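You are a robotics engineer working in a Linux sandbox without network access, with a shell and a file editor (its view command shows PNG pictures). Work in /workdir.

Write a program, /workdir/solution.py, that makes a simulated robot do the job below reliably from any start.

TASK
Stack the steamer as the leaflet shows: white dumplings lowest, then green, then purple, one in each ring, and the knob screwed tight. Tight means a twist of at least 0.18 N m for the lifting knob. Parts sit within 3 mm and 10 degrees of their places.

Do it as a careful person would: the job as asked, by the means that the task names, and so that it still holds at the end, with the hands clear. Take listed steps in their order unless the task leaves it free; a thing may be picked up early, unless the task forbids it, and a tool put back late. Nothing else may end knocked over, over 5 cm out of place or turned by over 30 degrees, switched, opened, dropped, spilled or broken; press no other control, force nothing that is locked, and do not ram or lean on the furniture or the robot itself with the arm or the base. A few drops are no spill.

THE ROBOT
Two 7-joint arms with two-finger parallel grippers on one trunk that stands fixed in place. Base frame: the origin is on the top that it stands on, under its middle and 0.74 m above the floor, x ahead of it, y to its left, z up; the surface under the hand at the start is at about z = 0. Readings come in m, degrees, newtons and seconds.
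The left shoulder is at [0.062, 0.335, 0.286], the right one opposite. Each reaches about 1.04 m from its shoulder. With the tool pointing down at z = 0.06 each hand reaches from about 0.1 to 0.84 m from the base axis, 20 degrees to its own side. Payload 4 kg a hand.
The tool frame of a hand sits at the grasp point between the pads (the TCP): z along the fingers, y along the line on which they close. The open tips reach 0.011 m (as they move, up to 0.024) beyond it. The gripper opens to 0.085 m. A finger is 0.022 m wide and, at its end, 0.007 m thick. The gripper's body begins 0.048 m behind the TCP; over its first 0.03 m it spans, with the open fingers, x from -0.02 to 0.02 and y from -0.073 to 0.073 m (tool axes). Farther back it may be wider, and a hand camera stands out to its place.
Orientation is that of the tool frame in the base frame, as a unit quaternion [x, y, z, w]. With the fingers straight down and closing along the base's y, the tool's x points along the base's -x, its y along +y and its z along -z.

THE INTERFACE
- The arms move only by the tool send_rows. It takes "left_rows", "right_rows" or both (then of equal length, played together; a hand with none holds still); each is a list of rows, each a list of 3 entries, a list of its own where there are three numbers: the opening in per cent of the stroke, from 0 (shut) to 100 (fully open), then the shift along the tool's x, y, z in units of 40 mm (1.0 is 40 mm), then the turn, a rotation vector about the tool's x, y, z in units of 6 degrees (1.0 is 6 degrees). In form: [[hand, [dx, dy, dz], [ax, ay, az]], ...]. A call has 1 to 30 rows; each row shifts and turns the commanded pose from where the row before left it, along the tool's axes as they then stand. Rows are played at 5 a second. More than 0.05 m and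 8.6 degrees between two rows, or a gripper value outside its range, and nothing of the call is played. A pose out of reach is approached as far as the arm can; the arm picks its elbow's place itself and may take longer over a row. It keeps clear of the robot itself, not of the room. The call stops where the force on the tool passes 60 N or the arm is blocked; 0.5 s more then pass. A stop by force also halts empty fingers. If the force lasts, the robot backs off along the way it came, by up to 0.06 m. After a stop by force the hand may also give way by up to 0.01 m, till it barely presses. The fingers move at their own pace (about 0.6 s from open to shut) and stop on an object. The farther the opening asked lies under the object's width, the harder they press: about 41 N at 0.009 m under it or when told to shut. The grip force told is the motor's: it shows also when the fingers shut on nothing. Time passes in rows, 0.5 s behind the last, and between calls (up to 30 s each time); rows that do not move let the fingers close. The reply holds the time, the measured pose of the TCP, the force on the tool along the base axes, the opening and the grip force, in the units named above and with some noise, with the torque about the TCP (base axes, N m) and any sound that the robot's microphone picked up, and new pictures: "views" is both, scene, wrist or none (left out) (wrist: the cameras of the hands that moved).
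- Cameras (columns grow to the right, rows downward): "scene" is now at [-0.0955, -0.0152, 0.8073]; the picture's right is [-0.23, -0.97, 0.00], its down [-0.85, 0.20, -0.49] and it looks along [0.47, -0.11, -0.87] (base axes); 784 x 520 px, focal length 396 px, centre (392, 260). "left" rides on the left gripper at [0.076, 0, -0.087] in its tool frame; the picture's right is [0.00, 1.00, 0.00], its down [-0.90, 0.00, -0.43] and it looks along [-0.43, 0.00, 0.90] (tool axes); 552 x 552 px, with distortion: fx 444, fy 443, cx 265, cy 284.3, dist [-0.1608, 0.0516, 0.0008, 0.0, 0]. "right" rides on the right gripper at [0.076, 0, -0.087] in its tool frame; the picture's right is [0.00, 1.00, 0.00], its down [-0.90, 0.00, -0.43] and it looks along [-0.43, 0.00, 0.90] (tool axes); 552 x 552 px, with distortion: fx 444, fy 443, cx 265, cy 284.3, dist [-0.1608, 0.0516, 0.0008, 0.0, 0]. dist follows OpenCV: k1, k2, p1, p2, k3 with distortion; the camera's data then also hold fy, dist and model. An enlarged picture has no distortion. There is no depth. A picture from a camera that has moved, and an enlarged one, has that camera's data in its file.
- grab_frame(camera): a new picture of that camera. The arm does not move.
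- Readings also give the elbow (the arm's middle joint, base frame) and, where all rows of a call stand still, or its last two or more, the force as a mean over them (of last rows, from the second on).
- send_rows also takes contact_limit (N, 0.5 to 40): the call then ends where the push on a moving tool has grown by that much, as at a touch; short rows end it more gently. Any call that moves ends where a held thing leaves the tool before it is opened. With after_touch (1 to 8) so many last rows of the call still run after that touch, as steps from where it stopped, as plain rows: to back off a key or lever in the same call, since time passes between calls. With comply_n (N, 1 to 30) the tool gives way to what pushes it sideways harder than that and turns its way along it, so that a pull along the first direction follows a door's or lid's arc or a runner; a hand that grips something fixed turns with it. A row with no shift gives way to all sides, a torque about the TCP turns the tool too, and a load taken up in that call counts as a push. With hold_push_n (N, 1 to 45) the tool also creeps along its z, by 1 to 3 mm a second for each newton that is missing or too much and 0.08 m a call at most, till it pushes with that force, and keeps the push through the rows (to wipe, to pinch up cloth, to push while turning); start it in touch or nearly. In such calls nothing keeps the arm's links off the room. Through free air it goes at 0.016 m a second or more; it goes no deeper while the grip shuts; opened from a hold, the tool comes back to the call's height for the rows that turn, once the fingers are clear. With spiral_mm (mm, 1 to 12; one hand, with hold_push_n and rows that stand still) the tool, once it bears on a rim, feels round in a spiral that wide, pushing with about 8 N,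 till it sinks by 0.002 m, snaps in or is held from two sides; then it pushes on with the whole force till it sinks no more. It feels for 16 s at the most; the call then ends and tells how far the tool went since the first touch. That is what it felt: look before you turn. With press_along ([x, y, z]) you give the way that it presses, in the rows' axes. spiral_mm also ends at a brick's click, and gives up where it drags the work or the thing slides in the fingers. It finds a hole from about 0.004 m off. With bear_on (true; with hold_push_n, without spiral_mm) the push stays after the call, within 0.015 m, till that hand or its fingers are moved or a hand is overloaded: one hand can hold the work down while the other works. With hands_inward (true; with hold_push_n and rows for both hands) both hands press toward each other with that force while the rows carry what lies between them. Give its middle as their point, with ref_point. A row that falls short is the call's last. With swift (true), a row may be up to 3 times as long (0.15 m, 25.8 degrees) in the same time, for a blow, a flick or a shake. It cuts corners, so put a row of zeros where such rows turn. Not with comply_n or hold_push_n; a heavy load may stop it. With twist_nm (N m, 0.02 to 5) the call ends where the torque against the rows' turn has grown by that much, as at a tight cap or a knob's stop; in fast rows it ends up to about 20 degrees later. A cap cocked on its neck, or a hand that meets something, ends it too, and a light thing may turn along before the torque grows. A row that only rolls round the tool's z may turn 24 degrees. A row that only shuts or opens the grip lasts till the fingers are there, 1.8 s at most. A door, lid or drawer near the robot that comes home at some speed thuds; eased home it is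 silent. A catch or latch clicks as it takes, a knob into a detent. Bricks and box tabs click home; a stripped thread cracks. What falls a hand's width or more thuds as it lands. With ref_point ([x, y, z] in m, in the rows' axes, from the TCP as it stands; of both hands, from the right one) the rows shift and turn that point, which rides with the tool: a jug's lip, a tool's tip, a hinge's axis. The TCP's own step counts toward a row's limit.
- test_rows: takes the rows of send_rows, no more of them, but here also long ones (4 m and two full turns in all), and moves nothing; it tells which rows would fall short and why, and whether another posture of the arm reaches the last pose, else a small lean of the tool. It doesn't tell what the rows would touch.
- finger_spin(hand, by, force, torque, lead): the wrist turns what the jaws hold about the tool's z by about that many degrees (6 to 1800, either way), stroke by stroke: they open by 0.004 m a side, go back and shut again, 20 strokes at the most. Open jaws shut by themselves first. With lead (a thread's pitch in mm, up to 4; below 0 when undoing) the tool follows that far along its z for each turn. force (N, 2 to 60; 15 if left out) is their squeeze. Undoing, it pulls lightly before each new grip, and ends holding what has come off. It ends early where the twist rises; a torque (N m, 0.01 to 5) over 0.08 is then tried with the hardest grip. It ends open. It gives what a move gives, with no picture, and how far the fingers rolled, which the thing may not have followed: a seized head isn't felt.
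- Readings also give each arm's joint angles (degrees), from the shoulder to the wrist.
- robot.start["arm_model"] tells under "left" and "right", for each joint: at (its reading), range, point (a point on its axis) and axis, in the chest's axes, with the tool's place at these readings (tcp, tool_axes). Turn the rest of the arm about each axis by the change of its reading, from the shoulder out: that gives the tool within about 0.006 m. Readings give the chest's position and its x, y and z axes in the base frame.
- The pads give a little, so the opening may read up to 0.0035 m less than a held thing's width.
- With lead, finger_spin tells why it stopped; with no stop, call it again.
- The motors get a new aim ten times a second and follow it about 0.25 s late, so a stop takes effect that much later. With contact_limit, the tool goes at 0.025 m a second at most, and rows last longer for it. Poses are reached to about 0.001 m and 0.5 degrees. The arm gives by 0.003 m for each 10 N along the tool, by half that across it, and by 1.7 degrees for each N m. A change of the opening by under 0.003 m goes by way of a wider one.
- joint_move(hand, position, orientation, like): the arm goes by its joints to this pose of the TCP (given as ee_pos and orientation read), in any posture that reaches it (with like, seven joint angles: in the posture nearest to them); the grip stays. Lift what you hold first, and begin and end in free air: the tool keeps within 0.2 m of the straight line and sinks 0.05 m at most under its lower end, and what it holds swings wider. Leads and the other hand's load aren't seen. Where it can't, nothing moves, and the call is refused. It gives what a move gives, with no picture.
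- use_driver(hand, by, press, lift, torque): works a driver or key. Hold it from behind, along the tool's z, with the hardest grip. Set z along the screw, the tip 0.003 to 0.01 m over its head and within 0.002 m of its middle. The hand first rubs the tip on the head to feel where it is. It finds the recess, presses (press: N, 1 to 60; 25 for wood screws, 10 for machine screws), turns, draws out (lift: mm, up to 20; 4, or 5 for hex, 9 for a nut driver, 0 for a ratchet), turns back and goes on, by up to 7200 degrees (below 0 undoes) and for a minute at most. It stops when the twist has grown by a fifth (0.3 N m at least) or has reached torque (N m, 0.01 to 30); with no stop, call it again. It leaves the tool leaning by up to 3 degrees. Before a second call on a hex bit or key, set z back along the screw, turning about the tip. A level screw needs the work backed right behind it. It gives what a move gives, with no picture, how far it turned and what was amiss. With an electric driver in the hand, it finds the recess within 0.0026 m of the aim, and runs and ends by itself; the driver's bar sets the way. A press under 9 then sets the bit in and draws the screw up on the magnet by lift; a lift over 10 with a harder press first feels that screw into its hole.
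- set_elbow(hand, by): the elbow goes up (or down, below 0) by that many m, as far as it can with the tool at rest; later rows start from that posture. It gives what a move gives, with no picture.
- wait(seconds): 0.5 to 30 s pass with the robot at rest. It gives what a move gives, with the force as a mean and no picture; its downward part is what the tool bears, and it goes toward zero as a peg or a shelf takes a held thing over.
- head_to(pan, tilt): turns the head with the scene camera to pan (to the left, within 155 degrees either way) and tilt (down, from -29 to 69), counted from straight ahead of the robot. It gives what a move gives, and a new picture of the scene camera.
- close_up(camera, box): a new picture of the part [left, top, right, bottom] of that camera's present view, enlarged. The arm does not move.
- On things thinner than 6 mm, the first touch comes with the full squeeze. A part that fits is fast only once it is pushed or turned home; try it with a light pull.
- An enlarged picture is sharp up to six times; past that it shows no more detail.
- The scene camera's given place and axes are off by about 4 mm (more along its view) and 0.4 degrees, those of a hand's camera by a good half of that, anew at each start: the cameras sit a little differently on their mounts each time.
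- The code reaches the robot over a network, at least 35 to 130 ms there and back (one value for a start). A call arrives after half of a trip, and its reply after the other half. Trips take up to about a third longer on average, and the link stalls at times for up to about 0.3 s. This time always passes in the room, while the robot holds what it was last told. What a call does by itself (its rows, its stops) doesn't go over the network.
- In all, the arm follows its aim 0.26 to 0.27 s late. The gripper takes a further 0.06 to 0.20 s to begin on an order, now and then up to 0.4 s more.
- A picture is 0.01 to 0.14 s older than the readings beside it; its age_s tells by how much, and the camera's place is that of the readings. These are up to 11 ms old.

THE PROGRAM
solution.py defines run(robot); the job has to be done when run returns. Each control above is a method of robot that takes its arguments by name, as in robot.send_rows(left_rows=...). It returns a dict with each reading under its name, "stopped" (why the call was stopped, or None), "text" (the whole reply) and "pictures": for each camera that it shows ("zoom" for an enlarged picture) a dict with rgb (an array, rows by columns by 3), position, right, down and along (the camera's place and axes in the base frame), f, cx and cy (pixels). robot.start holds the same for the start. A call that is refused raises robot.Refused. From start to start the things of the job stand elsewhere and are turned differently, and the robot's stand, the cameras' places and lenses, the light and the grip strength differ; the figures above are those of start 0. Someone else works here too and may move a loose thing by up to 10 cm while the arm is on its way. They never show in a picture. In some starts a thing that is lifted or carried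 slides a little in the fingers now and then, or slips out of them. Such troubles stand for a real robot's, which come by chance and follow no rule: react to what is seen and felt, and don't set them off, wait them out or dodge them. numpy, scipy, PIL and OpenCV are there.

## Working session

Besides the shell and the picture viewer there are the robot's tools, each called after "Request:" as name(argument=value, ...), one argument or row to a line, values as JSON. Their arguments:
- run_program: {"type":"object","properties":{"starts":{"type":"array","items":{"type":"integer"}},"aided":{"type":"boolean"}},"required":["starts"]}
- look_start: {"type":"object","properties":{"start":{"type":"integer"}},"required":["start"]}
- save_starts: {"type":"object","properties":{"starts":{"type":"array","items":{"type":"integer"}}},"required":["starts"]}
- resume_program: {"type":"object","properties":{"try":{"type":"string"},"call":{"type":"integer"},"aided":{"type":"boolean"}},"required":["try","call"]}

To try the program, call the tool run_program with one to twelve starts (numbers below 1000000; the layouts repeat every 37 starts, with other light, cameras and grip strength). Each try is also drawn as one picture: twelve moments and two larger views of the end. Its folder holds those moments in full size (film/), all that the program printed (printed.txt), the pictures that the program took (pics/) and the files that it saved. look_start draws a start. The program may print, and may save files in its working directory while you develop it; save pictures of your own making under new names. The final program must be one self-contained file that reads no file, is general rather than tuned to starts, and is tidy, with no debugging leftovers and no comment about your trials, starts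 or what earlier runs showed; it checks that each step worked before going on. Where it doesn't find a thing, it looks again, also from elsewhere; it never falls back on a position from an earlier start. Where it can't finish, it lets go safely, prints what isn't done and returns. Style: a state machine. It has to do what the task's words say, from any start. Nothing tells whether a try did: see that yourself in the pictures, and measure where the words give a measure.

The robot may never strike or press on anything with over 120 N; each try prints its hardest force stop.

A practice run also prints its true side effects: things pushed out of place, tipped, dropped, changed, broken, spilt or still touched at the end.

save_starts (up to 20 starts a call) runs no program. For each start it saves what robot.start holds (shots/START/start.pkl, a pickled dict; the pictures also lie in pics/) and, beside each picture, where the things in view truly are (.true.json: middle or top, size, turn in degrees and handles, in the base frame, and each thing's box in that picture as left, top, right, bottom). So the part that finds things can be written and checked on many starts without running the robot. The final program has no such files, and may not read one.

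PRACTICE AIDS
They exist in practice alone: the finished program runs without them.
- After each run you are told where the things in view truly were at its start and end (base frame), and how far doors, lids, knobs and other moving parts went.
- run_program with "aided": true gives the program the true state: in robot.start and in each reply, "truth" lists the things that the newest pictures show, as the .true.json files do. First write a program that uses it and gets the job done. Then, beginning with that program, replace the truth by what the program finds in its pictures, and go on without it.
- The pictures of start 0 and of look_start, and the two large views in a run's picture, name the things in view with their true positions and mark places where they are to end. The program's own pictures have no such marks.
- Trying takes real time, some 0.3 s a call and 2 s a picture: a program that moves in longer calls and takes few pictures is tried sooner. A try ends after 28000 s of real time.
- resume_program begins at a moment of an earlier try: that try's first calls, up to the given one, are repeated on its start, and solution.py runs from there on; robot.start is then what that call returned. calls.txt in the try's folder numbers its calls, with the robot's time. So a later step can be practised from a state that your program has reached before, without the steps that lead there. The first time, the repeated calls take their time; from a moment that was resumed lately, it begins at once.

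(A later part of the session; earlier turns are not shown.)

View /workdir/tmp/m1.png

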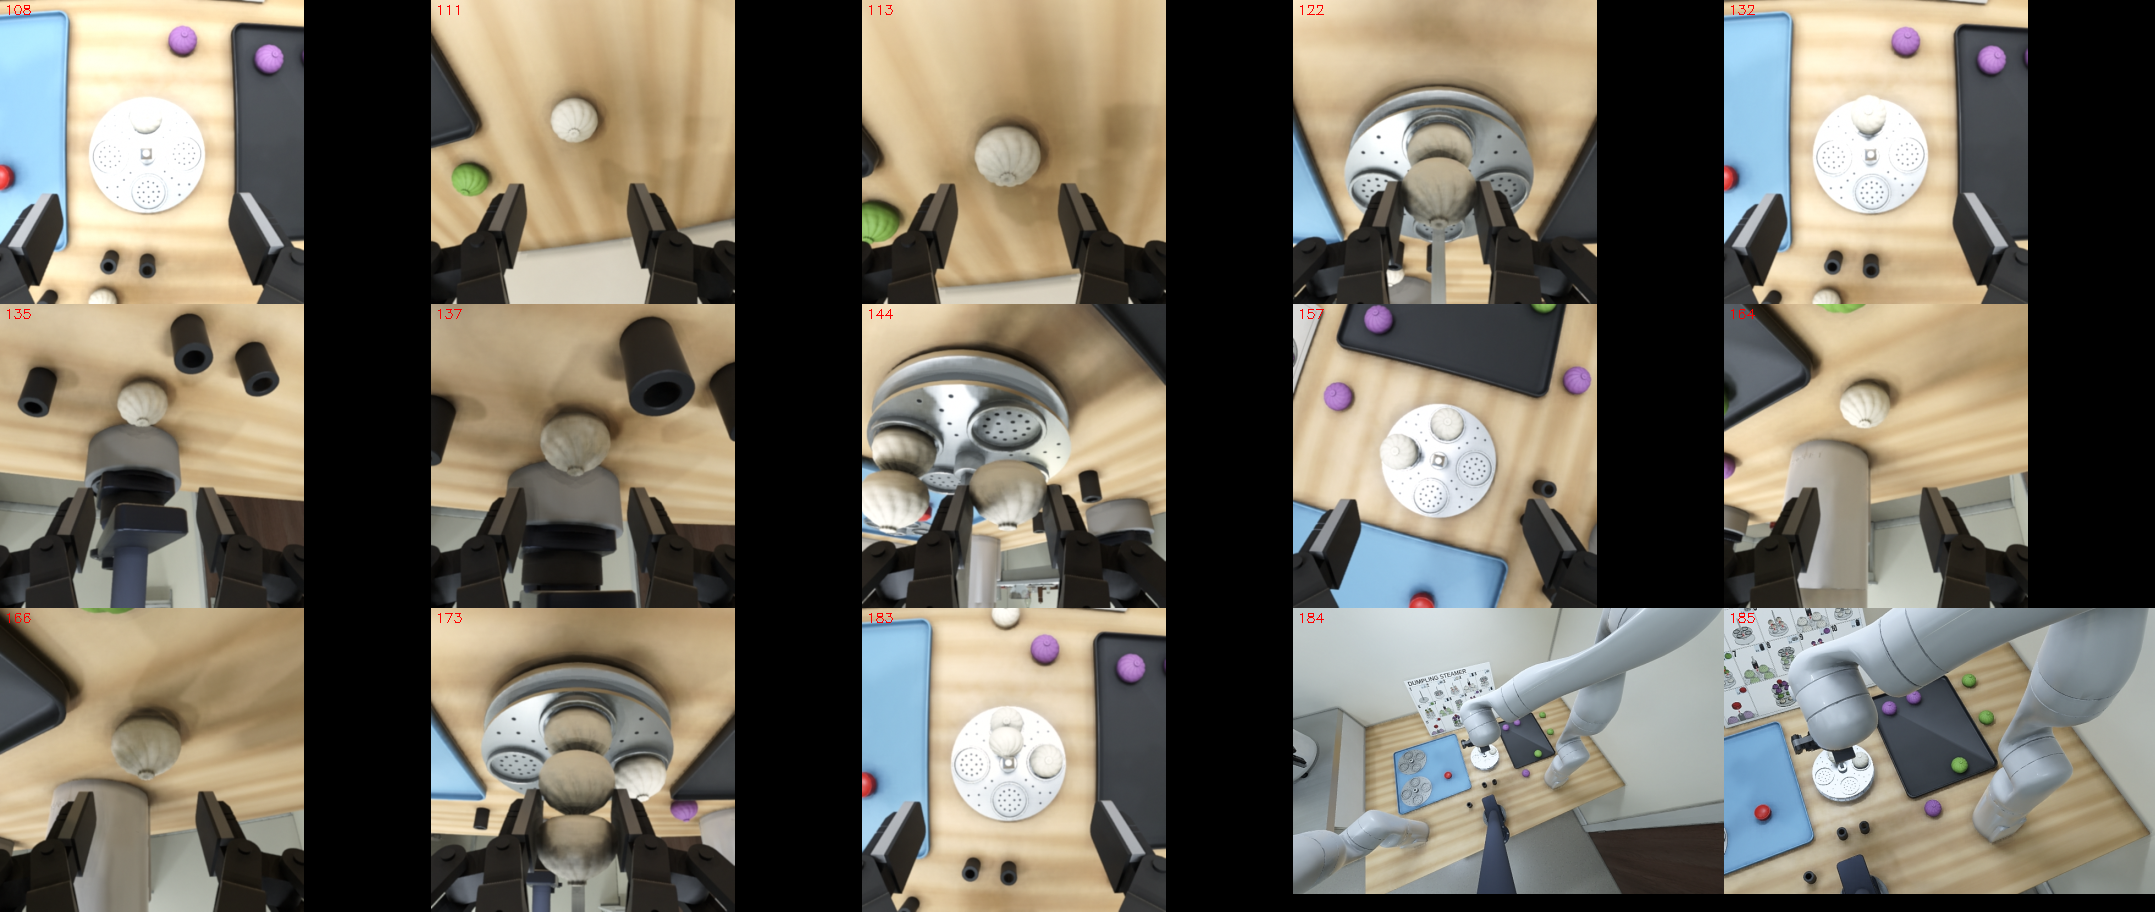

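```bash
cd /workdir && wc -l src/* && cat src/1_parts.py src/2_view.py
```

```text
   135 src/1_parts.py
   448 src/2_view.py
   171 src/3_room.py
   167 src/4_arm.py
   230 src/5_plan.py
   221 src/6_body.py
   176 src/7_bench.py
   747 src/8_job.py
  2295 total
"""Stack the dumpling steamer as its leaflet shows and screw the knob tight.

The file is laid out from the bottom up: the parts, the cameras, the arms, the
route planner, and last the state machine that does the job.

Lengths are in metres and angles in degrees unless a name says otherwise.  A
hand's pose is the vector (x, y, z, azimuth, tilt): the azimuth is where the
hand's camera side points, and a positive tilt swings the fingertips that way.
The line on which the fingers close always stays level.
"""
from contextlib import suppress
from dataclasses import dataclass, field
from enum import Enum, auto
from functools import cached_property
from itertools import product

import cv2
import numpy as np
from scipy.optimize import least_squares
from scipy.spatial.transform import Rotation

# ---------------------------------------------------------------- the parts

MM = 0.001
UP = np.array([0.0, 0.0, 1.0])
HANDS = ("left", "right")


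@dataclass(frozen=True)
class Kind:
    """A kind of part: its outline as (radius, height) in mm, and how it is gripped."""

    name: str
    colour: str
    count: int
    outline: tuple
    width: float = 0.0      # between the pads
    gap: float = 0.0        # how far the fingers open for it
    squeeze: float = 0.0    # the opening asked for to hold it
    foot: float = 0.0       # the pads' lowest corner over the part's base
    tilts: tuple = ()       # the hand's tilts with which it can be put on the stand

    @property
    def radius(self):
        return max(r for r, _ in self.outline) * MM

    @property
    def height(self):
        return max(h for _, h in self.outline) * MM


def dumpling(colour):
    outline = ((16, 0), (18.4, 4), (19.6, 8.5), (19.6, 12.7), (18.3, 17), (15.5, 21.4),
               (10.6, 25.5), (4.4, 30.5))
    return Kind(f"{colour} dumpling", colour, 4, outline, 0.038, 0.054, 0.034, 0.0058,
                (-16, -25, -35))


STAND = Kind("stand", "steel", 1, ((74, 0), (74, 12)))
PLATE = Kind("plate", "steel", 3, ((72, 0), (72, 2)), 0.022, 0.031, 0.0, 0.004, (50,))
SLEEVE = Kind("sleeve", "black", 3, ((11, 0), (11, 31)), 0.022, 0.038, 0.0, 0.012, (50,))
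KNOB = Kind("knob", "red", 1, ((11, 0), (17.4, 5), (17.4, 18), (13, 21), (5, 22.5)),
            0.035, 0.052, 0.0, 0.006, (0,))
BORE = Kind("sleeve's bore", "black", 3, ((6.2, 31),))
ROD_END = Kind("rod's end", "bright", 1, ((2, 186),))
WHITE, GREEN, PURPLE = DUMPLINGS = tuple(dumpling(c) for c in ("white", "green", "purple"))
SMALL = (*DUMPLINGS, SLEEVE, KNOB)

# The leaflet's steps as (part, tier).
STEPS = tuple((kind, tier) for tier, filling in enumerate(DUMPLINGS)
              for kind in (PLATE, filling, filling, filling, filling, SLEEVE)) + ((KNOB, 3),)

COLLAR_TOP = 0.028          # the lowest plate rests here
TIER = 0.048                # one hub and one sleeve
HUB_HEIGHT = 0.017
PLATE_SKIN = 0.002
RING_CIRCLE = 0.046
ROD_SIDE = 0.008
ROD_SHOULDER = 0.166        # the square section ends here
ROD_TOP = 0.186
KNOB_LOOSE = 0.179          # the knob's base when it rests on the thread's first turn
TRAY_FLOOR = 0.004
TRAY_RIM = 0.0135
TALLEST = 0.031             # of the small parts
TABLE_WIDTH = 1.195
LEAFLET_WIDTH = 0.42
LEAFLET_LENGTH = 0.31
LEAFLET_LEAN = 28.0


def heading(azimuth):
    """The level unit vector(s) at that azimuth."""
    angle = np.radians(azimuth)
    return np.stack([np.cos(angle), np.sin(angle), np.zeros_like(angle)], -1)


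def bearing(vector):
    return np.degrees(np.arctan2(vector[..., 1], vector[..., 0]))


def wrap(angle, period=360.0):
    return (angle + period / 2) % period - period / 2


def apart(a, b):
    """The level distance between two places."""
    return np.hypot(a[..., 0] - b[..., 0], a[..., 1] - b[..., 1])


def about_z(angle):
    return Rotation.from_euler("z", angle, degrees=True).as_matrix()


def plate_dots():
    """The steam holes of a plate whose rings lie along x and y, from the middle of its base."""
    ring = [RING_CIRCLE * heading(0) + radius * heading(angle)
            for radius, step in ((0.006, 90), (0.013, 30)) for angle in range(0, 360, step)]
    between = [radius * heading(angle) for radius, angle in
               ((0.030, 45), (0.042, 45), (0.054, 45), (0.064, 37), (0.064, 53))]
    quarter = np.array(ring + between) + PLATE_SKIN * UP
    return np.vstack([quarter @ about_z(90 * k).T for k in range(4)])


PLATE_DOTS = plate_dots()


@dataclass(eq=False)
class Thing:
    """One part in the room: the middle of its base and, for a plate or the stand, its yaw."""

    kind: Kind
    at: np.ndarray
    yaw: float = 0.0
    misses: int = 0         # how often the fingers have failed to grip it


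# ---------------------------------------------------------------- the cameras

def band(value, low, high, soft):
    """1 well inside the bounds, 0 well outside, and a ramp of width `soft` across each."""
    return np.clip(np.minimum(value - low, high - value) / soft + 0.5, 0, 1)


def lookup(image, pixels, outside=0.0):
    """The image's values at these (..., 2) pixel places."""
    flat = pixels.reshape(-1, 2).astype(np.float32)
    padded = np.resize(flat, (-(-len(flat) // 1024), 1024, 2))
    values = cv2.remap(image, padded, None, cv2.INTER_LINEAR, borderValue=outside)
    return values.reshape(-1, *image.shape[2:])[:len(flat)].reshape(*pixels.shape[:-1], *image.shape[2:])


class View:
    """A picture with its camera.

    `mount` corrects the camera's place (a shift and a rotation vector in its own axes),
    `tint` is the tone that the table's wood has in this camera.  `robot` (spheres as x, y, z,
    radius) and `blinds` (convex bodies, each as points) hide what lies behind them.
    """

    def __init__(self, picture, mount=np.zeros(6), tint=np.zeros(3), robot=(), blinds=()):
        self.picture = picture
        self.size = np.array(picture["rgb"].shape[1::-1])
        axes = np.column_stack([picture["right"], picture["down"], picture["along"]])
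        self.position = np.asarray(picture["position"], float) + axes @ mount[:3]
        self.axes = axes @ Rotation.from_rotvec(mount[3:]).as_matrix()
        self.focal = np.array([picture["f"], picture.get("fy", picture["f"])])
        self.centre = np.array([picture["cx"], picture["cy"]])
        self.lens = np.asarray(picture.get("dist", np.zeros(5)), float)
        self.tint = tint
        self.robot = robot
        self.blinds = blinds
        self.maps = {}

    def project(self, points):
        """The pixels of these points; far outside the picture for those it cannot show."""
        local = (points - self.position) @ self.axes
        depth = np.maximum(local[..., 2], 1e-6)
        x, y = np.clip(local[..., 0] / depth, -3, 3), np.clip(local[..., 1] / depth, -3, 3)
        if self.lens.any():
            k1, k2, p1, p2, k3 = self.lens
            r2 = np.minimum(x * x + y * y, 1.5)
            scale = 1 + r2 * (k1 + r2 * (k2 + r2 * k3))
            x, y = (x * scale + 2 * p1 * x * y + p2 * (r2 + 2 * x * x),
                    y * scale + p1 * (r2 + 2 * y * y) + 2 * p2 * x * y)
        return np.stack([x, y], -1) * self.focal + self.centre

    def on_plane(self, pixels, point, normal=UP):
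        """Where the rays through these pixels meet a plane."""
        flat = ((pixels - self.centre) / self.focal).reshape(-1, 1, 2)
        ideal = cv2.undistortPointsIter(flat, np.eye(3), self.lens, None, None, (3, 20, 1e-8))
        rays = np.column_stack([ideal[:, 0], np.ones(len(flat))]) @ self.axes.T
        return self.position + rays * ((point - self.position) @ normal / (rays @ normal))[:, None]

    def scale_at(self, point):
        """Pixels for each metre at that point."""
        return self.focal[0] / max((point - self.position) @ self.axes[:, 2], 0.02)

    def sample(self, image, points):
        return lookup(image, self.project(points))

    @cached_property
    def smooth(self):
        return cv2.GaussianBlur(self.picture["rgb"].astype(np.float32), (0, 0), 0.7)

    @cached_property
    def tone(self):
        """Logarithms of red to green, of blue to green and of the brightness, less the tint."""
        red, green, blue = cv2.split(self.smooth + 4)
        tone = np.log(np.dstack([red / green, blue / green, (red + green + blue) / 3]))
        return (tone - self.tint).astype(np.float32)

    @cached_property
    def clear(self):
        """1 where neither the robot nor a blind hides the parts on the table."""
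        mask = np.ones(self.size[::-1], np.float32)
        for *centre, radius in self.robot:
            radius += 0.0015 + 0.15 * radius
            offset = centre - self.position
            distance = np.linalg.norm(offset)
            if offset @ self.axes[:, 2] < 0.25 * distance or distance < 1.3 * radius:
                continue
            across = np.linalg.svd(offset[None])[2][1:]
            rim = heading(np.arange(0, 360, 22.5))[:, :2] @ across
            rim *= radius / np.sqrt(1 - (radius / distance) ** 2)
            rim = np.maximum(centre + rim, (-np.inf, -np.inf, TALLEST))
            cv2.fillConvexPoly(mask, cv2.convexHull(self.project(rim).astype(np.int32)), 0)
        for points in self.blinds:
            offsets = points - self.position
            points = points[offsets @ self.axes[:, 2] > 0.4 * np.linalg.norm(offsets, axis=1)]
            if len(points) > 3:
                cv2.fillConvexPoly(mask, cv2.convexHull(self.project(points).astype(np.int32)), 0)
        return mask

    def likeness(self, colour):
        """How well each pixel fits a colour, from 0 to 1."""
        if colour not in self.maps:
            self.maps[colour] = likeness(self.tone, colour).astype(np.float32)
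        return self.maps[colour]

    def relief(self, colour):
        """A map that falls by about 1 or more across the edge of a part of that colour."""
        if (colour, "relief") not in self.maps:
            self.maps[colour, "relief"] = relief(self.tone, colour).astype(np.float32)
        return self.maps[colour, "relief"]


def likeness(tone, colour):
    red, blue, light = np.moveaxis(tone, -1, 0)
    far = 9.0
    if colour == "wood":
        return band(red, -0.07, 0.14, 0.02) * band(blue, -0.22, 0.11, 0.02) * band(light, -0.6, far, 0.1)
    if colour == "green":
        return band(red, -far, -0.2, 0.15) * band(blue, -far, -0.17, 0.2)
    if colour == "purple":
        return band(red, 0.07, 0.5, 0.12) * band(blue, 0.4, far, 0.2)
    if colour == "red":
        return band(red, 0.42, far, 0.3) * band(light, -1.9, far, 0.2)
    if colour == "blue":
        return band(red, -far, -0.29, 0.06) * band(blue, 0.3, far, 0.06)
    if colour == "white":
        return band(red, -0.27, -0.04, 0.05) * band(blue, 0.03, 0.33, 0.06) * band(light, -0.6, far, 0.2)
    grey = band(red, -0.29, -0.04, 0.05) * band(blue, 0.11, 0.42, 0.06)
    if colour == "steel":
        return grey * band(light, -0.5, far, 0.1)
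    if colour == "slate":
        return np.maximum(grey * band(light, -far, -0.3, 0.1), band(light, -far, -1.0, 0.1))
    dark = band(light, -far, -0.85, 0.3) * band(red, -0.45, 0.25, 0.1)
    return np.maximum(dark, grey * band(light, -far, -0.5, 0.2))


def relief(tone, colour):
    red, blue, light = np.moveaxis(tone, -1, 0)
    if colour == "white":
        return -np.sqrt(((red + 0.12) / 0.09) ** 2 + ((blue - 0.15) / 0.09) ** 2 + (np.minimum(light + 0.2, 0) / 0.35) ** 2)
    if colour == "black":
        return likeness(tone, colour) - light / 0.8
    if colour == "steel":
        return likeness(tone, colour)
    if colour == "bright":
        return light / 0.3
    return {"green": -red - blue, "purple": red + blue, "red": red}[colour] / 0.6


def level_grid(centre, half_size, step):
    """Points of a level square grid; rows run along x and columns along y."""
    ticks = np.arange(-half_size, half_size + step / 2, step)
    x, y = np.meshgrid(ticks, ticks, indexing="ij")
    return centre + np.stack([x, y, np.zeros_like(x)], -1)


def wood_tint(view, points):
    """The tone of the table top: the commonest of the warm tones at these places."""
    tones = view.sample(view.tone, points)[view.sample(view.clear, points) > 0.99]
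    warmth = tones[:, 0] - tones[:, 1]
    tint = np.median(tones[warmth >= np.percentile(warmth, 80)], 0)
    for _ in range(5):
        gaps = np.linalg.norm(tones[:, :2] - tint[:2], axis=1)
        tint = np.median(tones[gaps <= max(0.12, gaps.min())], 0)
    return view.tint + tint


def peaks(score, spacing, least):
    """The local maxima of a map that reach `least`, highest first, as (row, column)."""
    score = score.copy()
    found = []
    while score.max() >= least and len(found) < 40:
        row, column = np.unravel_index(np.argmax(score), score.shape)
        found.append((row, column))
        cv2.circle(score, (int(column), int(row)), int(spacing), -1, -1)
    return found


def disc_score(like, valid, inner, outer):
    """How much more a disc fits a colour than the band round it, over the valid cells."""
    reach = int(np.ceil(outer[1]))
    radius = np.hypot(*np.mgrid[-reach:reach + 1, -reach:reach + 1])
    means = []
    for kernel in (radius <= inner, (radius >= outer[0]) & (radius <= outer[1])):
        kernel = (kernel / kernel.sum()).astype(np.float32)
        means.append(cv2.filter2D(like * valid, -1, kernel)
                     / np.maximum(cv2.filter2D(valid, -1, kernel), 0.4))
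    return means[0] - means[1]


# -- round parts, by their outlines

def outline(view, kind, base, axis=UP, count=72):
    """Points on a part's outline as this camera sees it, and their outward normals in the picture."""
    across = np.linalg.svd(np.asarray(axis)[None])[2][1:]
    circle = heading(np.arange(0, 360, 7.5))[:, :2] @ across
    points = np.vstack([base + MM * (r * circle + h * axis) for r, h in kind.outline])
    pixels = view.project(points)
    hull = cv2.convexHull(pixels.astype(np.float32), returnPoints=False)[:, 0]
    hull = np.append(hull, hull[0])
    way = np.append(0, np.cumsum(np.linalg.norm(np.diff(pixels[hull], axis=0), axis=1)))
    stops = np.linspace(0, way[-1], count, endpoint=False)
    rim = np.column_stack([np.interp(stops, way, points[hull, k]) for k in range(3)])
    pixels = view.project(rim)
    along = np.roll(pixels, -1, 0) - np.roll(pixels, 1, 0)
    normals = along[:, ::-1] * [1, -1] / (np.linalg.norm(along, axis=1)[:, None] + 1e-9)
    return rim, normals * np.sign(np.sum(normals * (pixels - pixels.mean(0))))


def edge_fit(view, colour, rim, normals, shifts, reach):
    """For each shift of an outline: the share of it that lies on an edge of that colour, and the
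    share that is in view."""
    pixels = view.project(rim + shifts[:, None])
    inside, outside = pixels - reach * normals, pixels + reach * normals
    seen = lookup(view.clear, outside)
    edge = np.tanh(1.5 * np.maximum(lookup(view.relief(colour), inside) - lookup(view.relief(colour), outside), 0))
    in_view = seen.mean(1)
    return (edge * seen).mean(1) / np.maximum(in_view, 0.35), in_view


def fit_outline(view, kind, base, axis=UP, span=0.008, ways=np.eye(3)[:2]):
    """Slide a part along two directions till its outline fits the picture.

    Returns its base, the share of the outline that fits and the share that is in view.
    """
    scale = view.scale_at(base)
    while True:
        rim, normals = outline(view, kind, base, axis)
        shifts = level_grid(np.zeros(3), span, span / 6).reshape(-1, 3)[:, :2] @ ways
        reach = max(1.6, span / 6 * scale)
        score, in_view = edge_fit(view, kind.colour, rim, normals, shifts, reach)
        near_best = np.maximum(score - 0.97 * score.max(), 0) + 1e-12
        if span * scale < 3:
            best = np.argmax(score)
            return base + near_best @ shifts / near_best.sum(), score[best], in_view[best]
        base = base + shifts[np.argmax(score)]
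        span /= 3


def colour_shares(view, kind, base, axis=UP):
    """The shares of a part's visible face, and of a band round it, that have its colour."""
    rim, normals = outline(view, kind, base, axis, 36)
    pixels, scale = view.project(rim), view.scale_at(base)
    face = np.vstack([pixels.mean(0) + share * (pixels - pixels.mean(0)) for share in (0.3, 0.55, 0.8)])
    around = np.vstack([pixels + normals * (1.5 + gap * scale) for gap in (0.002, 0.005)])
    return [(lookup(view.likeness(kind.colour), where) * lookup(view.clear, where)).sum()
            / max(lookup(view.clear, where).sum(), 20) for where in (face, around)]


def fit_small(view, kind, near):
    """Like `fit_outline` for an upright small part, and whether it stands out from what is round it.

    A sleeve on dark ground is known by its bore, if the view is close enough to show that.
    """
    base, fit, in_view = fit_outline(view, kind, near, span=0.009)
    stands_out = colour_shares(view, kind, base)[1] < (fit - 0.62 if kind is SLEEVE else 0.35)
    if kind is SLEEVE and (fit < 0.8 or not stands_out) and view.scale_at(near) > 1000:
        by_bore = fit_outline(view, BORE, near, span=0.009)
        if by_bore[1] > max(fit + 0.1, 0.88):
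            return *by_bore, True
    return base, fit, in_view, stands_out


def likely_places(view, room, kind, centre, half_size):
    """Where a square of the table shows a patch like a small part's, or like a sleeve's bore."""
    step = 0.002
    cues = [(view.likeness(kind.colour), 0.015, 0.85 * kind.radius, kind.radius + np.array([0.008, 0.016]))]
    if kind is SLEEVE:
        cues.append((view.relief("black"), TRAY_FLOOR + SLEEVE.height, 0.0045, np.array([0.0075, 0.01])))
    places = []
    for image, height, inner, outer in cues:
        grid = level_grid(np.array([*centre[:2], height]), half_size, step)
        pixels = view.project(grid)
        score = disc_score(lookup(image, pixels), lookup(view.clear, pixels), inner / step, outer / step)
        score *= room.on_table(grid) * (lookup(view.likeness(kind.colour), pixels) > 0.5)
        places += [grid[cell] for cell in peaks(score, 1.6 * kind.radius / step, 0.3)]
    return places


def find_small(view, bench, kind, centre, half_size):
    """The bases of the upright parts of a small kind in a square of the table, the clearest first."""
    found = []
    for place in likely_places(view, bench.room, kind, centre, half_size):
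        base, fit, in_view, stands_out = fit_small(view, kind, np.array([*place[:2], bench.floor(place)]))
        face = colour_shares(view, kind, base)[0]
        # Dark edges and the robot's own fingers can pass for half a sleeve.
        if (fit > 0.5 and face > 0.65 and stands_out and in_view > (0.8 if kind is SLEEVE else 0.45)
                and all(apart(base, other) > 1.6 * kind.radius for _, other in found)):
            found.append((fit * face * min(in_view + 0.2, 1), base))
    return [base for _, base in sorted(found, key=lambda entry: -entry[0])]


# -- plates, by their steam holes

def find_dots(view, centre, half_size):
    """The pixels of the small dark dots on a level steel face round `centre`."""
    step = 0.0004
    grid = level_grid(centre, half_size, step)
    pixels = view.project(grid)
    grey = lookup(view.smooth.mean(2), pixels)
    kernel = cv2.getStructuringElement(cv2.MORPH_ELLIPSE, (13, 13))
    around = cv2.morphologyEx(grey, cv2.MORPH_CLOSE, kernel)
    depth = (around - grey) / (around + 10)
    mask = (depth > np.maximum(0.55 * cv2.dilate(depth, kernel), 0.12)) & (around > 45)
    count, _, stats, middles = cv2.connectedComponentsWithStats(mask.astype(np.uint8))
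    width, height, area = stats[1:, 2:].T
    round_dot = ((area >= 10) & (np.maximum(width, height) <= 12)
                 & (np.maximum(width, height) <= 1.8 * np.minimum(width, height))
                 & (area > 0.55 * width * height))
    middles = middles[1:][round_dot]
    if not len(middles):
        return np.zeros((0, 2))
    return view.project(lookup(grid.astype(np.float32), middles).astype(float))


def plate_axes(yaw, lean):
    """A plate's axes for its yaw and a small lean (a level rotation vector in radians)."""
    return Rotation.from_rotvec([*lean, 0]).as_matrix() @ about_z(yaw)


@dataclass
class PlateFit:
    at: np.ndarray
    yaw: float
    axes: np.ndarray
    dots: np.ndarray        # the matched dots, in the plate's own axes
    pixels: np.ndarray

    @property
    def lean(self):
        return np.degrees(np.arccos(min(self.axes[2, 2], 1)))


def match_dots(view, pixels, at, axes, within):
    """Pairs of a plate's dots and the pixels that lie on them."""
    local = (view.on_plane(pixels, at + PLATE_SKIN * axes[:, 2], axes[:, 2]) - at) @ axes
    gaps = apart(local[:, None], PLATE_DOTS[None])
    paired = gaps.min(1) < within
    return PLATE_DOTS[gaps.argmin(1)[paired]], pixels[paired]


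def vote_plate(view, pixels, near, span, lean):
    """The base and yaw of a plate with this lean that explain the most dots."""
    axes = plate_axes(0, lean)
    local = ((view.on_plane(pixels, near + PLATE_SKIN * axes[:, 2], axes[:, 2]) - near) @ axes)[:, :2]
    cell = 0.001
    cells = 2 * int(span / cell) + 1
    best = (0, near, 0.0)
    for yaw in np.arange(0, 90, 1.5):
        middles = (local[:, None] - (PLATE_DOTS @ about_z(yaw).T)[None, :, :2]).reshape(-1, 2)
        index = np.round(middles / cell).astype(int) + cells // 2
        index = index[((index >= 0) & (index < cells)).all(1)]
        votes = np.bincount(index @ [cells, 1], minlength=cells * cells).reshape(cells, cells)
        votes = cv2.GaussianBlur(votes.astype(np.float32), (3, 3), 0.9)
        if votes.max() > best[0]:
            middle = (np.array(np.unravel_index(np.argmax(votes), votes.shape)) - cells // 2) * cell
            best = (votes.max(), near + axes[:, :2] @ middle, yaw)
    return best


def find_plate(view, near, span, free=False, leans=((0.0, 0.0),), least=22):
    """Find a plate whose base is within `span` of `near`.

    It is taken as level and at that height unless `free`.  `leans` are the leans to start from.
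    """
    pixels = find_dots(view, near + PLATE_SKIN * UP, span + PLATE.radius)
    if len(pixels) < least:
        return None
    (_, at, yaw), lean = max(((vote_plate(view, pixels, near, span, lean), lean) for lean in leans),
                             key=lambda entry: entry[0][0])
    values = np.array([*at, np.radians(yaw), *lean])
    loose = [0, 1, 2, 3, 4, 5] if free else [0, 1, 3]

    def pose(some):
        values[loose] = some
        return values[:3].copy(), plate_axes(np.degrees(values[3]), values[4:])

    def misses(some):
        at, axes = pose(some)
        return (view.project(at + dots @ axes.T) - seen).ravel()

    for within in (0.0018, 0.0015, 0.001):
        dots, seen = match_dots(view, pixels, *pose(values[loose]), within)
        if len(dots) < least:
            return None
        pose(least_squares(misses, values[loose], loss="soft_l1", x_scale=0.01).x)
    at, axes = pose(values[loose])
    return PlateFit(at, np.degrees(values[3]), axes, dots, seen)


def calibrate_mount(sightings, height):
    """A hand camera's mount from several (view, PlateFit) of one plate that lies level at that height.

    Returns the mount and the worst miss, counted in the arm's usual errors.
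    """
    def misses(mount):
        places, turns = [], []
        for view, fit in sightings:
            mounted = View(view.picture, mount)
            turn = mounted.axes @ view.axes.T
            axes = turn @ fit.axes
            places.append(mounted.position + turn @ (fit.at - view.position))
            turns.append([*axes[:2, 2], np.radians(wrap(bearing(axes[:, 0]) - sightings[0][1].yaw, 90))])
        places = places - np.append(np.mean(places, 0)[:2], height)
        turns = turns - np.mean(turns, 0) * UP
        return np.concatenate([places.ravel() / 0.0004, turns.ravel() / 0.0026, mount[:3] / 0.0025, mount[3:] / 0.004])

    result = least_squares(misses, np.zeros(6), x_scale=0.001)
    return result.x, np.abs(result.fun[:-6]).max()


def align_mount(sightings):
    """The scene camera's mount from (picture, pixel, true place) of a few things.

    One of them may have been moved since its picture, so each is also left out in turn.
    """
    def misses(mount, trusted):
        gaps = [View(picture, mount).on_plane(pixel, place)[0, :2] - place[:2]
                for picture, pixel, place in trusted]
        left_out = [4.0 * (len(sightings) - len(trusted))]
        return np.concatenate([np.ravel(gaps) / 0.0007, mount[:3] / 0.008, mount[3:] / 0.008, left_out])

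    fits = [least_squares(misses, np.zeros(6), x_scale=0.001, args=(sightings[:k] + sightings[k + 1:],))
            for k in range(len(sightings) + 1)]
    return min(fits, key=lambda fit: fit.cost).x


# -- the rod, by its square section seen from above

def fit_rod(view, near):
    """The rod's middle and the yaw of its faces, and how clearly they show."""
    side = np.linspace(-0.42, 0.42, 12) * ROD_SIDE
    light = view.tone[..., 2].copy()
    centre, yaw, span, turn = np.array([*near[:2], ROD_SHOULDER]), 45.0, 0.003, 45.0
    for _ in range(3):
        shifts = level_grid(np.zeros(3), span, span / 8).reshape(-1, 1, 3)
        reach = max(span / 8, 0.00015)
        options = []
        for angle in yaw + np.linspace(-turn, turn, 19):
            normals = np.repeat(heading(angle + np.arange(0, 360, 90)), len(side), 0)
            rim = centre + normals * ROD_SIDE / 2 + np.cross(UP, normals) * np.tile(side, 4)[:, None]
            step = (view.sample(light, rim + shifts + reach * normals)
                    - view.sample(light, rim + shifts - reach * normals))
            score = (np.abs(step) / (np.abs(step) + 0.3)).mean(1)
            options.append((score.max(), angle, centre + shifts[np.argmax(score), 0]))
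        score, yaw, centre = max(options, key=lambda entry: entry[0])
        span, turn = span / 4, turn / 5
    return centre * [1, 1, 0], yaw, score
```

```bash
cd /workdir && cat src/3_room.py
```

```text
# ---------------------------------------------------------------- the room

@dataclass
class Box:
    centre: np.ndarray
    half: np.ndarray
    axes: np.ndarray = field(default_factory=lambda: np.eye(3))

    def local(self, points):
        return (points - self.centre) @ self.axes

    def face(self):
        """Points all over the side that faces the box's -x."""
        ticks = np.linspace(-1, 1, 30)
        face = np.stack(np.meshgrid([-1], ticks, ticks), -1).reshape(-1, 3)
        return self.centre + face * self.half @ self.axes.T

    def distance(self, points):
        beyond = np.abs(self.local(points)) - self.half
        return np.linalg.norm(np.maximum(beyond, 0), axis=-1) + np.minimum(beyond.max(-1), 0)


def box_between(low, high):
    low, high = np.array(low), np.array(high)
    return Box((low + high) / 2, (high - low) / 2)


@dataclass
class Room:
    """The table's edges, and the leaflet and trays on it."""

    back: float
    left: float
    right: float
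    leaflet: Box
    trays: list

    def floor(self, point):
        """The height of the surface under a place."""
        on_tray = any((np.abs(tray.local(point)[:2]) < tray.half[:2]).all() for tray in self.trays)
        return TRAY_FLOOR if on_tray else 0.0

    def on_table(self, points):
        x, y = points[..., 0], points[..., 1]
        return (x > -0.04) & (x < self.back - 0.015) & (y > self.right + 0.015) & (y < self.left - 0.005)

    def furniture(self):
        """The walls, the counter on the left with what stands on it, and the leaflet."""
        foot = self.leaflet.centre - self.leaflet.half[2] * self.leaflet.axes[:, 2]
        ahead = heading(bearing(self.leaflet.axes[:, 0]))
        prop = Box(foot + 0.15 * ahead + 0.05 * UP, np.array([0.08, LEAFLET_WIDTH / 2, 0.05]),
                   about_z(bearing(ahead)))
        counter = box_between((self.back - 0.63, self.left - 0.012, -1), (2, 2, 0.18))
        cooker = box_between((self.back - 0.37, self.left + 0.01, -1), (2, 2, 0.43))
        clutter = box_between((self.back - 0.55, self.left + 0.09, -1), (2, 2, 2))
        return [box_between((self.back, -2, -1), (2, 2, 2)), box_between((-2, -2, -1), (2, self.right, 2)),
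                counter, cooker, clutter, self.leaflet, prop]

    def rims(self):
        boxes = []
        for tray, along, side in product(self.trays, (0, 1), (-1, 1)):
            half = tray.half.copy()
            half[along] = 0.003
            boxes.append(Box(tray.centre + side * (tray.half[along] - 0.003) * tray.axes[:, along],
                             half, tray.axes))
        return boxes


def fit_tray(views, tray):
    """The tray with each of its sides moved to where the wood begins in these views."""
    shifts = np.arange(-0.02, 0.0205, 0.001)
    options = []
    for turn in np.arange(-2, 2.1, 0.5):
        axes, score, sides = about_z(turn) @ tray.axes, 0.0, []
        for along, side in product((0, 1), (-1, 1)):
            out = side * axes[:, along]
            line = tray.centre * [1, 1, 0] + tray.half[along] * out
            points = (line + shifts[:, None, None] * out
                      + np.linspace(-0.85, 0.85, 50)[:, None] * tray.half[1 - along] * axes[:, 1 - along])
            steps = -0.5 * np.abs(shifts)
            for view in views:
                edge = points + TRAY_RIM * UP * ((view.position - line) @ out < 0)
                inside, outside = (view.sample(view.likeness("wood"), edge + way * out) for way in (-0.002, 0.002))
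                steps = steps + ((outside - inside) * view.sample(view.clear, edge)).mean(1)
            score += steps.max()
            sides.append(side * (tray.half[along] + shifts[np.argmax(steps)]))
        low, high = np.reshape(sides, (2, 2)).T
        options.append((score, Box(tray.centre + axes[:, :2] @ (low + high) / 2,
                                   np.append((high - low) / 2, tray.half[2]), axes)))
    return max(options, key=lambda option: option[0])[1]


class TableMap:
    """The colours of the table from above, gathered from several views."""

    STEP = 0.003

    def __init__(self, views):
        self.views = views
        self.grid = level_grid(np.array([0.4, 0.0, 0.006]), 0.96, self.STEP)[140:-140]
        self.x, self.y = self.grid[:, 0, 0], self.grid[0, :, 1]
        pixels = [view.project(self.grid) for view in views]
        seen = [lookup(view.clear, where) for view, where in zip(views, pixels)]
        self.valid = (sum(seen) > 0.9).astype(np.float32)
        self.like = {
            colour: self.valid * sum(lookup(view.likeness(colour), where) * weight
                                     for view, where, weight in zip(views, pixels, seen))
            / np.maximum(sum(seen), 0.9)
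            for colour in ("wood", "steel", "blue", "slate")}

    def edges(self):
        """The table's back, left and right edges: those that take in the most of its colours."""
        gain = self.like["wood"] + self.like["blue"] - 0.25 * self.valid
        total = np.cumsum(gain[(self.x > 0.0) & (self.x < 0.75)].sum(0))
        width = round(TABLE_WIDTH / self.STEP)
        right = np.argmax(total[width:] - total[:-width])
        rows = self.x > 0.3
        back = np.argmax(np.cumsum((gain + 0.1 * self.valid)[rows, right:right + width].sum(1)))
        return self.x[rows][back], self.y[right + width], self.y[right]

    def leaflet(self, back, left, right):
        """The leaflet, by the straight foot of a pale sheet of its width."""
        half, depth, front = round(LEAFLET_WIDTH / 2 / self.STEP), 12, 5
        kernel = np.zeros((2 * depth + 1, 2 * half + 25), np.float32)
        kernel[depth:, 12:-12] = 2 / ((depth + 1) * (2 * half + 1))
        kernel[depth - front:depth, 12:-12] = -1 / (front * (2 * half + 1))
        kernel[depth:, :10] = kernel[depth:, -10:] = -0.25 / (10 * (depth + 1))
        pale = self.like["steel"] + 0.5 * (1 - self.valid)
        allowed = np.outer((self.x > 0.3) & (self.x < back - 0.08), (self.y > right) & (self.y < left))
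        options = []
        for yaw in np.arange(-12, 13, 1.5):
            padded = np.pad(kernel, ((20, 20), (5, 5)))
            middle = (padded.shape[1] // 2, padded.shape[0] // 2)
            turned = cv2.warpAffine(padded, cv2.getRotationMatrix2D(middle, yaw, 1), padded.shape[::-1])
            score = cv2.filter2D(pale, -1, turned) * allowed
            options.append((score.max(), yaw, np.unravel_index(np.argmax(score), score.shape)))
        _, yaw, cell = max(options)
        axes = about_z(yaw) @ Rotation.from_euler("y", LEAFLET_LEAN, degrees=True).as_matrix()
        half = np.array([0.003, LEAFLET_WIDTH / 2 + 0.005, LEAFLET_LENGTH / 2])
        return Box(self.grid[cell] * [1, 1, 0] + half[2] * axes[:, 2], half, axes)

    def tray(self, colour, table):
        """The largest patch of that colour on the table as a tray, or None."""
        mask = ((self.like[colour] > 0.5) & table).astype(np.uint8)
        thin = 9 if colour == "slate" else 2
        mask = cv2.morphologyEx(mask, cv2.MORPH_CLOSE, np.ones((3, 3)))
        mask = cv2.morphologyEx(mask, cv2.MORPH_OPEN, cv2.getStructuringElement(cv2.MORPH_ELLIPSE, (thin, thin)))
        count, labels, stats, _ = cv2.connectedComponentsWithStats(mask)
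        if count < 2 or stats[1:, 4].max() * self.STEP ** 2 < 0.01:
            return None
        cells = self.grid[labels == 1 + np.argmax(stats[1:, 4])]
        middle, size, yaw = cv2.minAreaRect(cells[:, :2].astype(np.float32))
        rough = Box(np.array([*middle, TRAY_RIM / 2]), np.array([*size, TRAY_RIM]) / 2, about_z(yaw))
        return fit_tray(self.views, rough)

    def room(self):
        edges = self.edges()
        room = Room(*edges, self.leaflet(*edges), [])
        table = room.on_table(self.grid) & (room.leaflet.distance(self.grid) > 0.008)
        table &= room.furniture()[-1].distance(self.grid) > 0.05
        room.trays = [tray for tray in (self.tray("blue", table), self.tray("slate", table)) if tray]
        return room

    def discs(self, room):
        """The middles of the steel discs: the plates and the stand's foot."""
        cells = PLATE.radius / self.STEP
        score = disc_score(self.like["steel"], self.valid, cells - 1, (cells + 2, cells + 5))
        score *= room.on_table(self.grid)
        return [self.grid[cell] * [1, 1, 0] for cell in peaks(score, 1.5 * cells, 0.4)]
```

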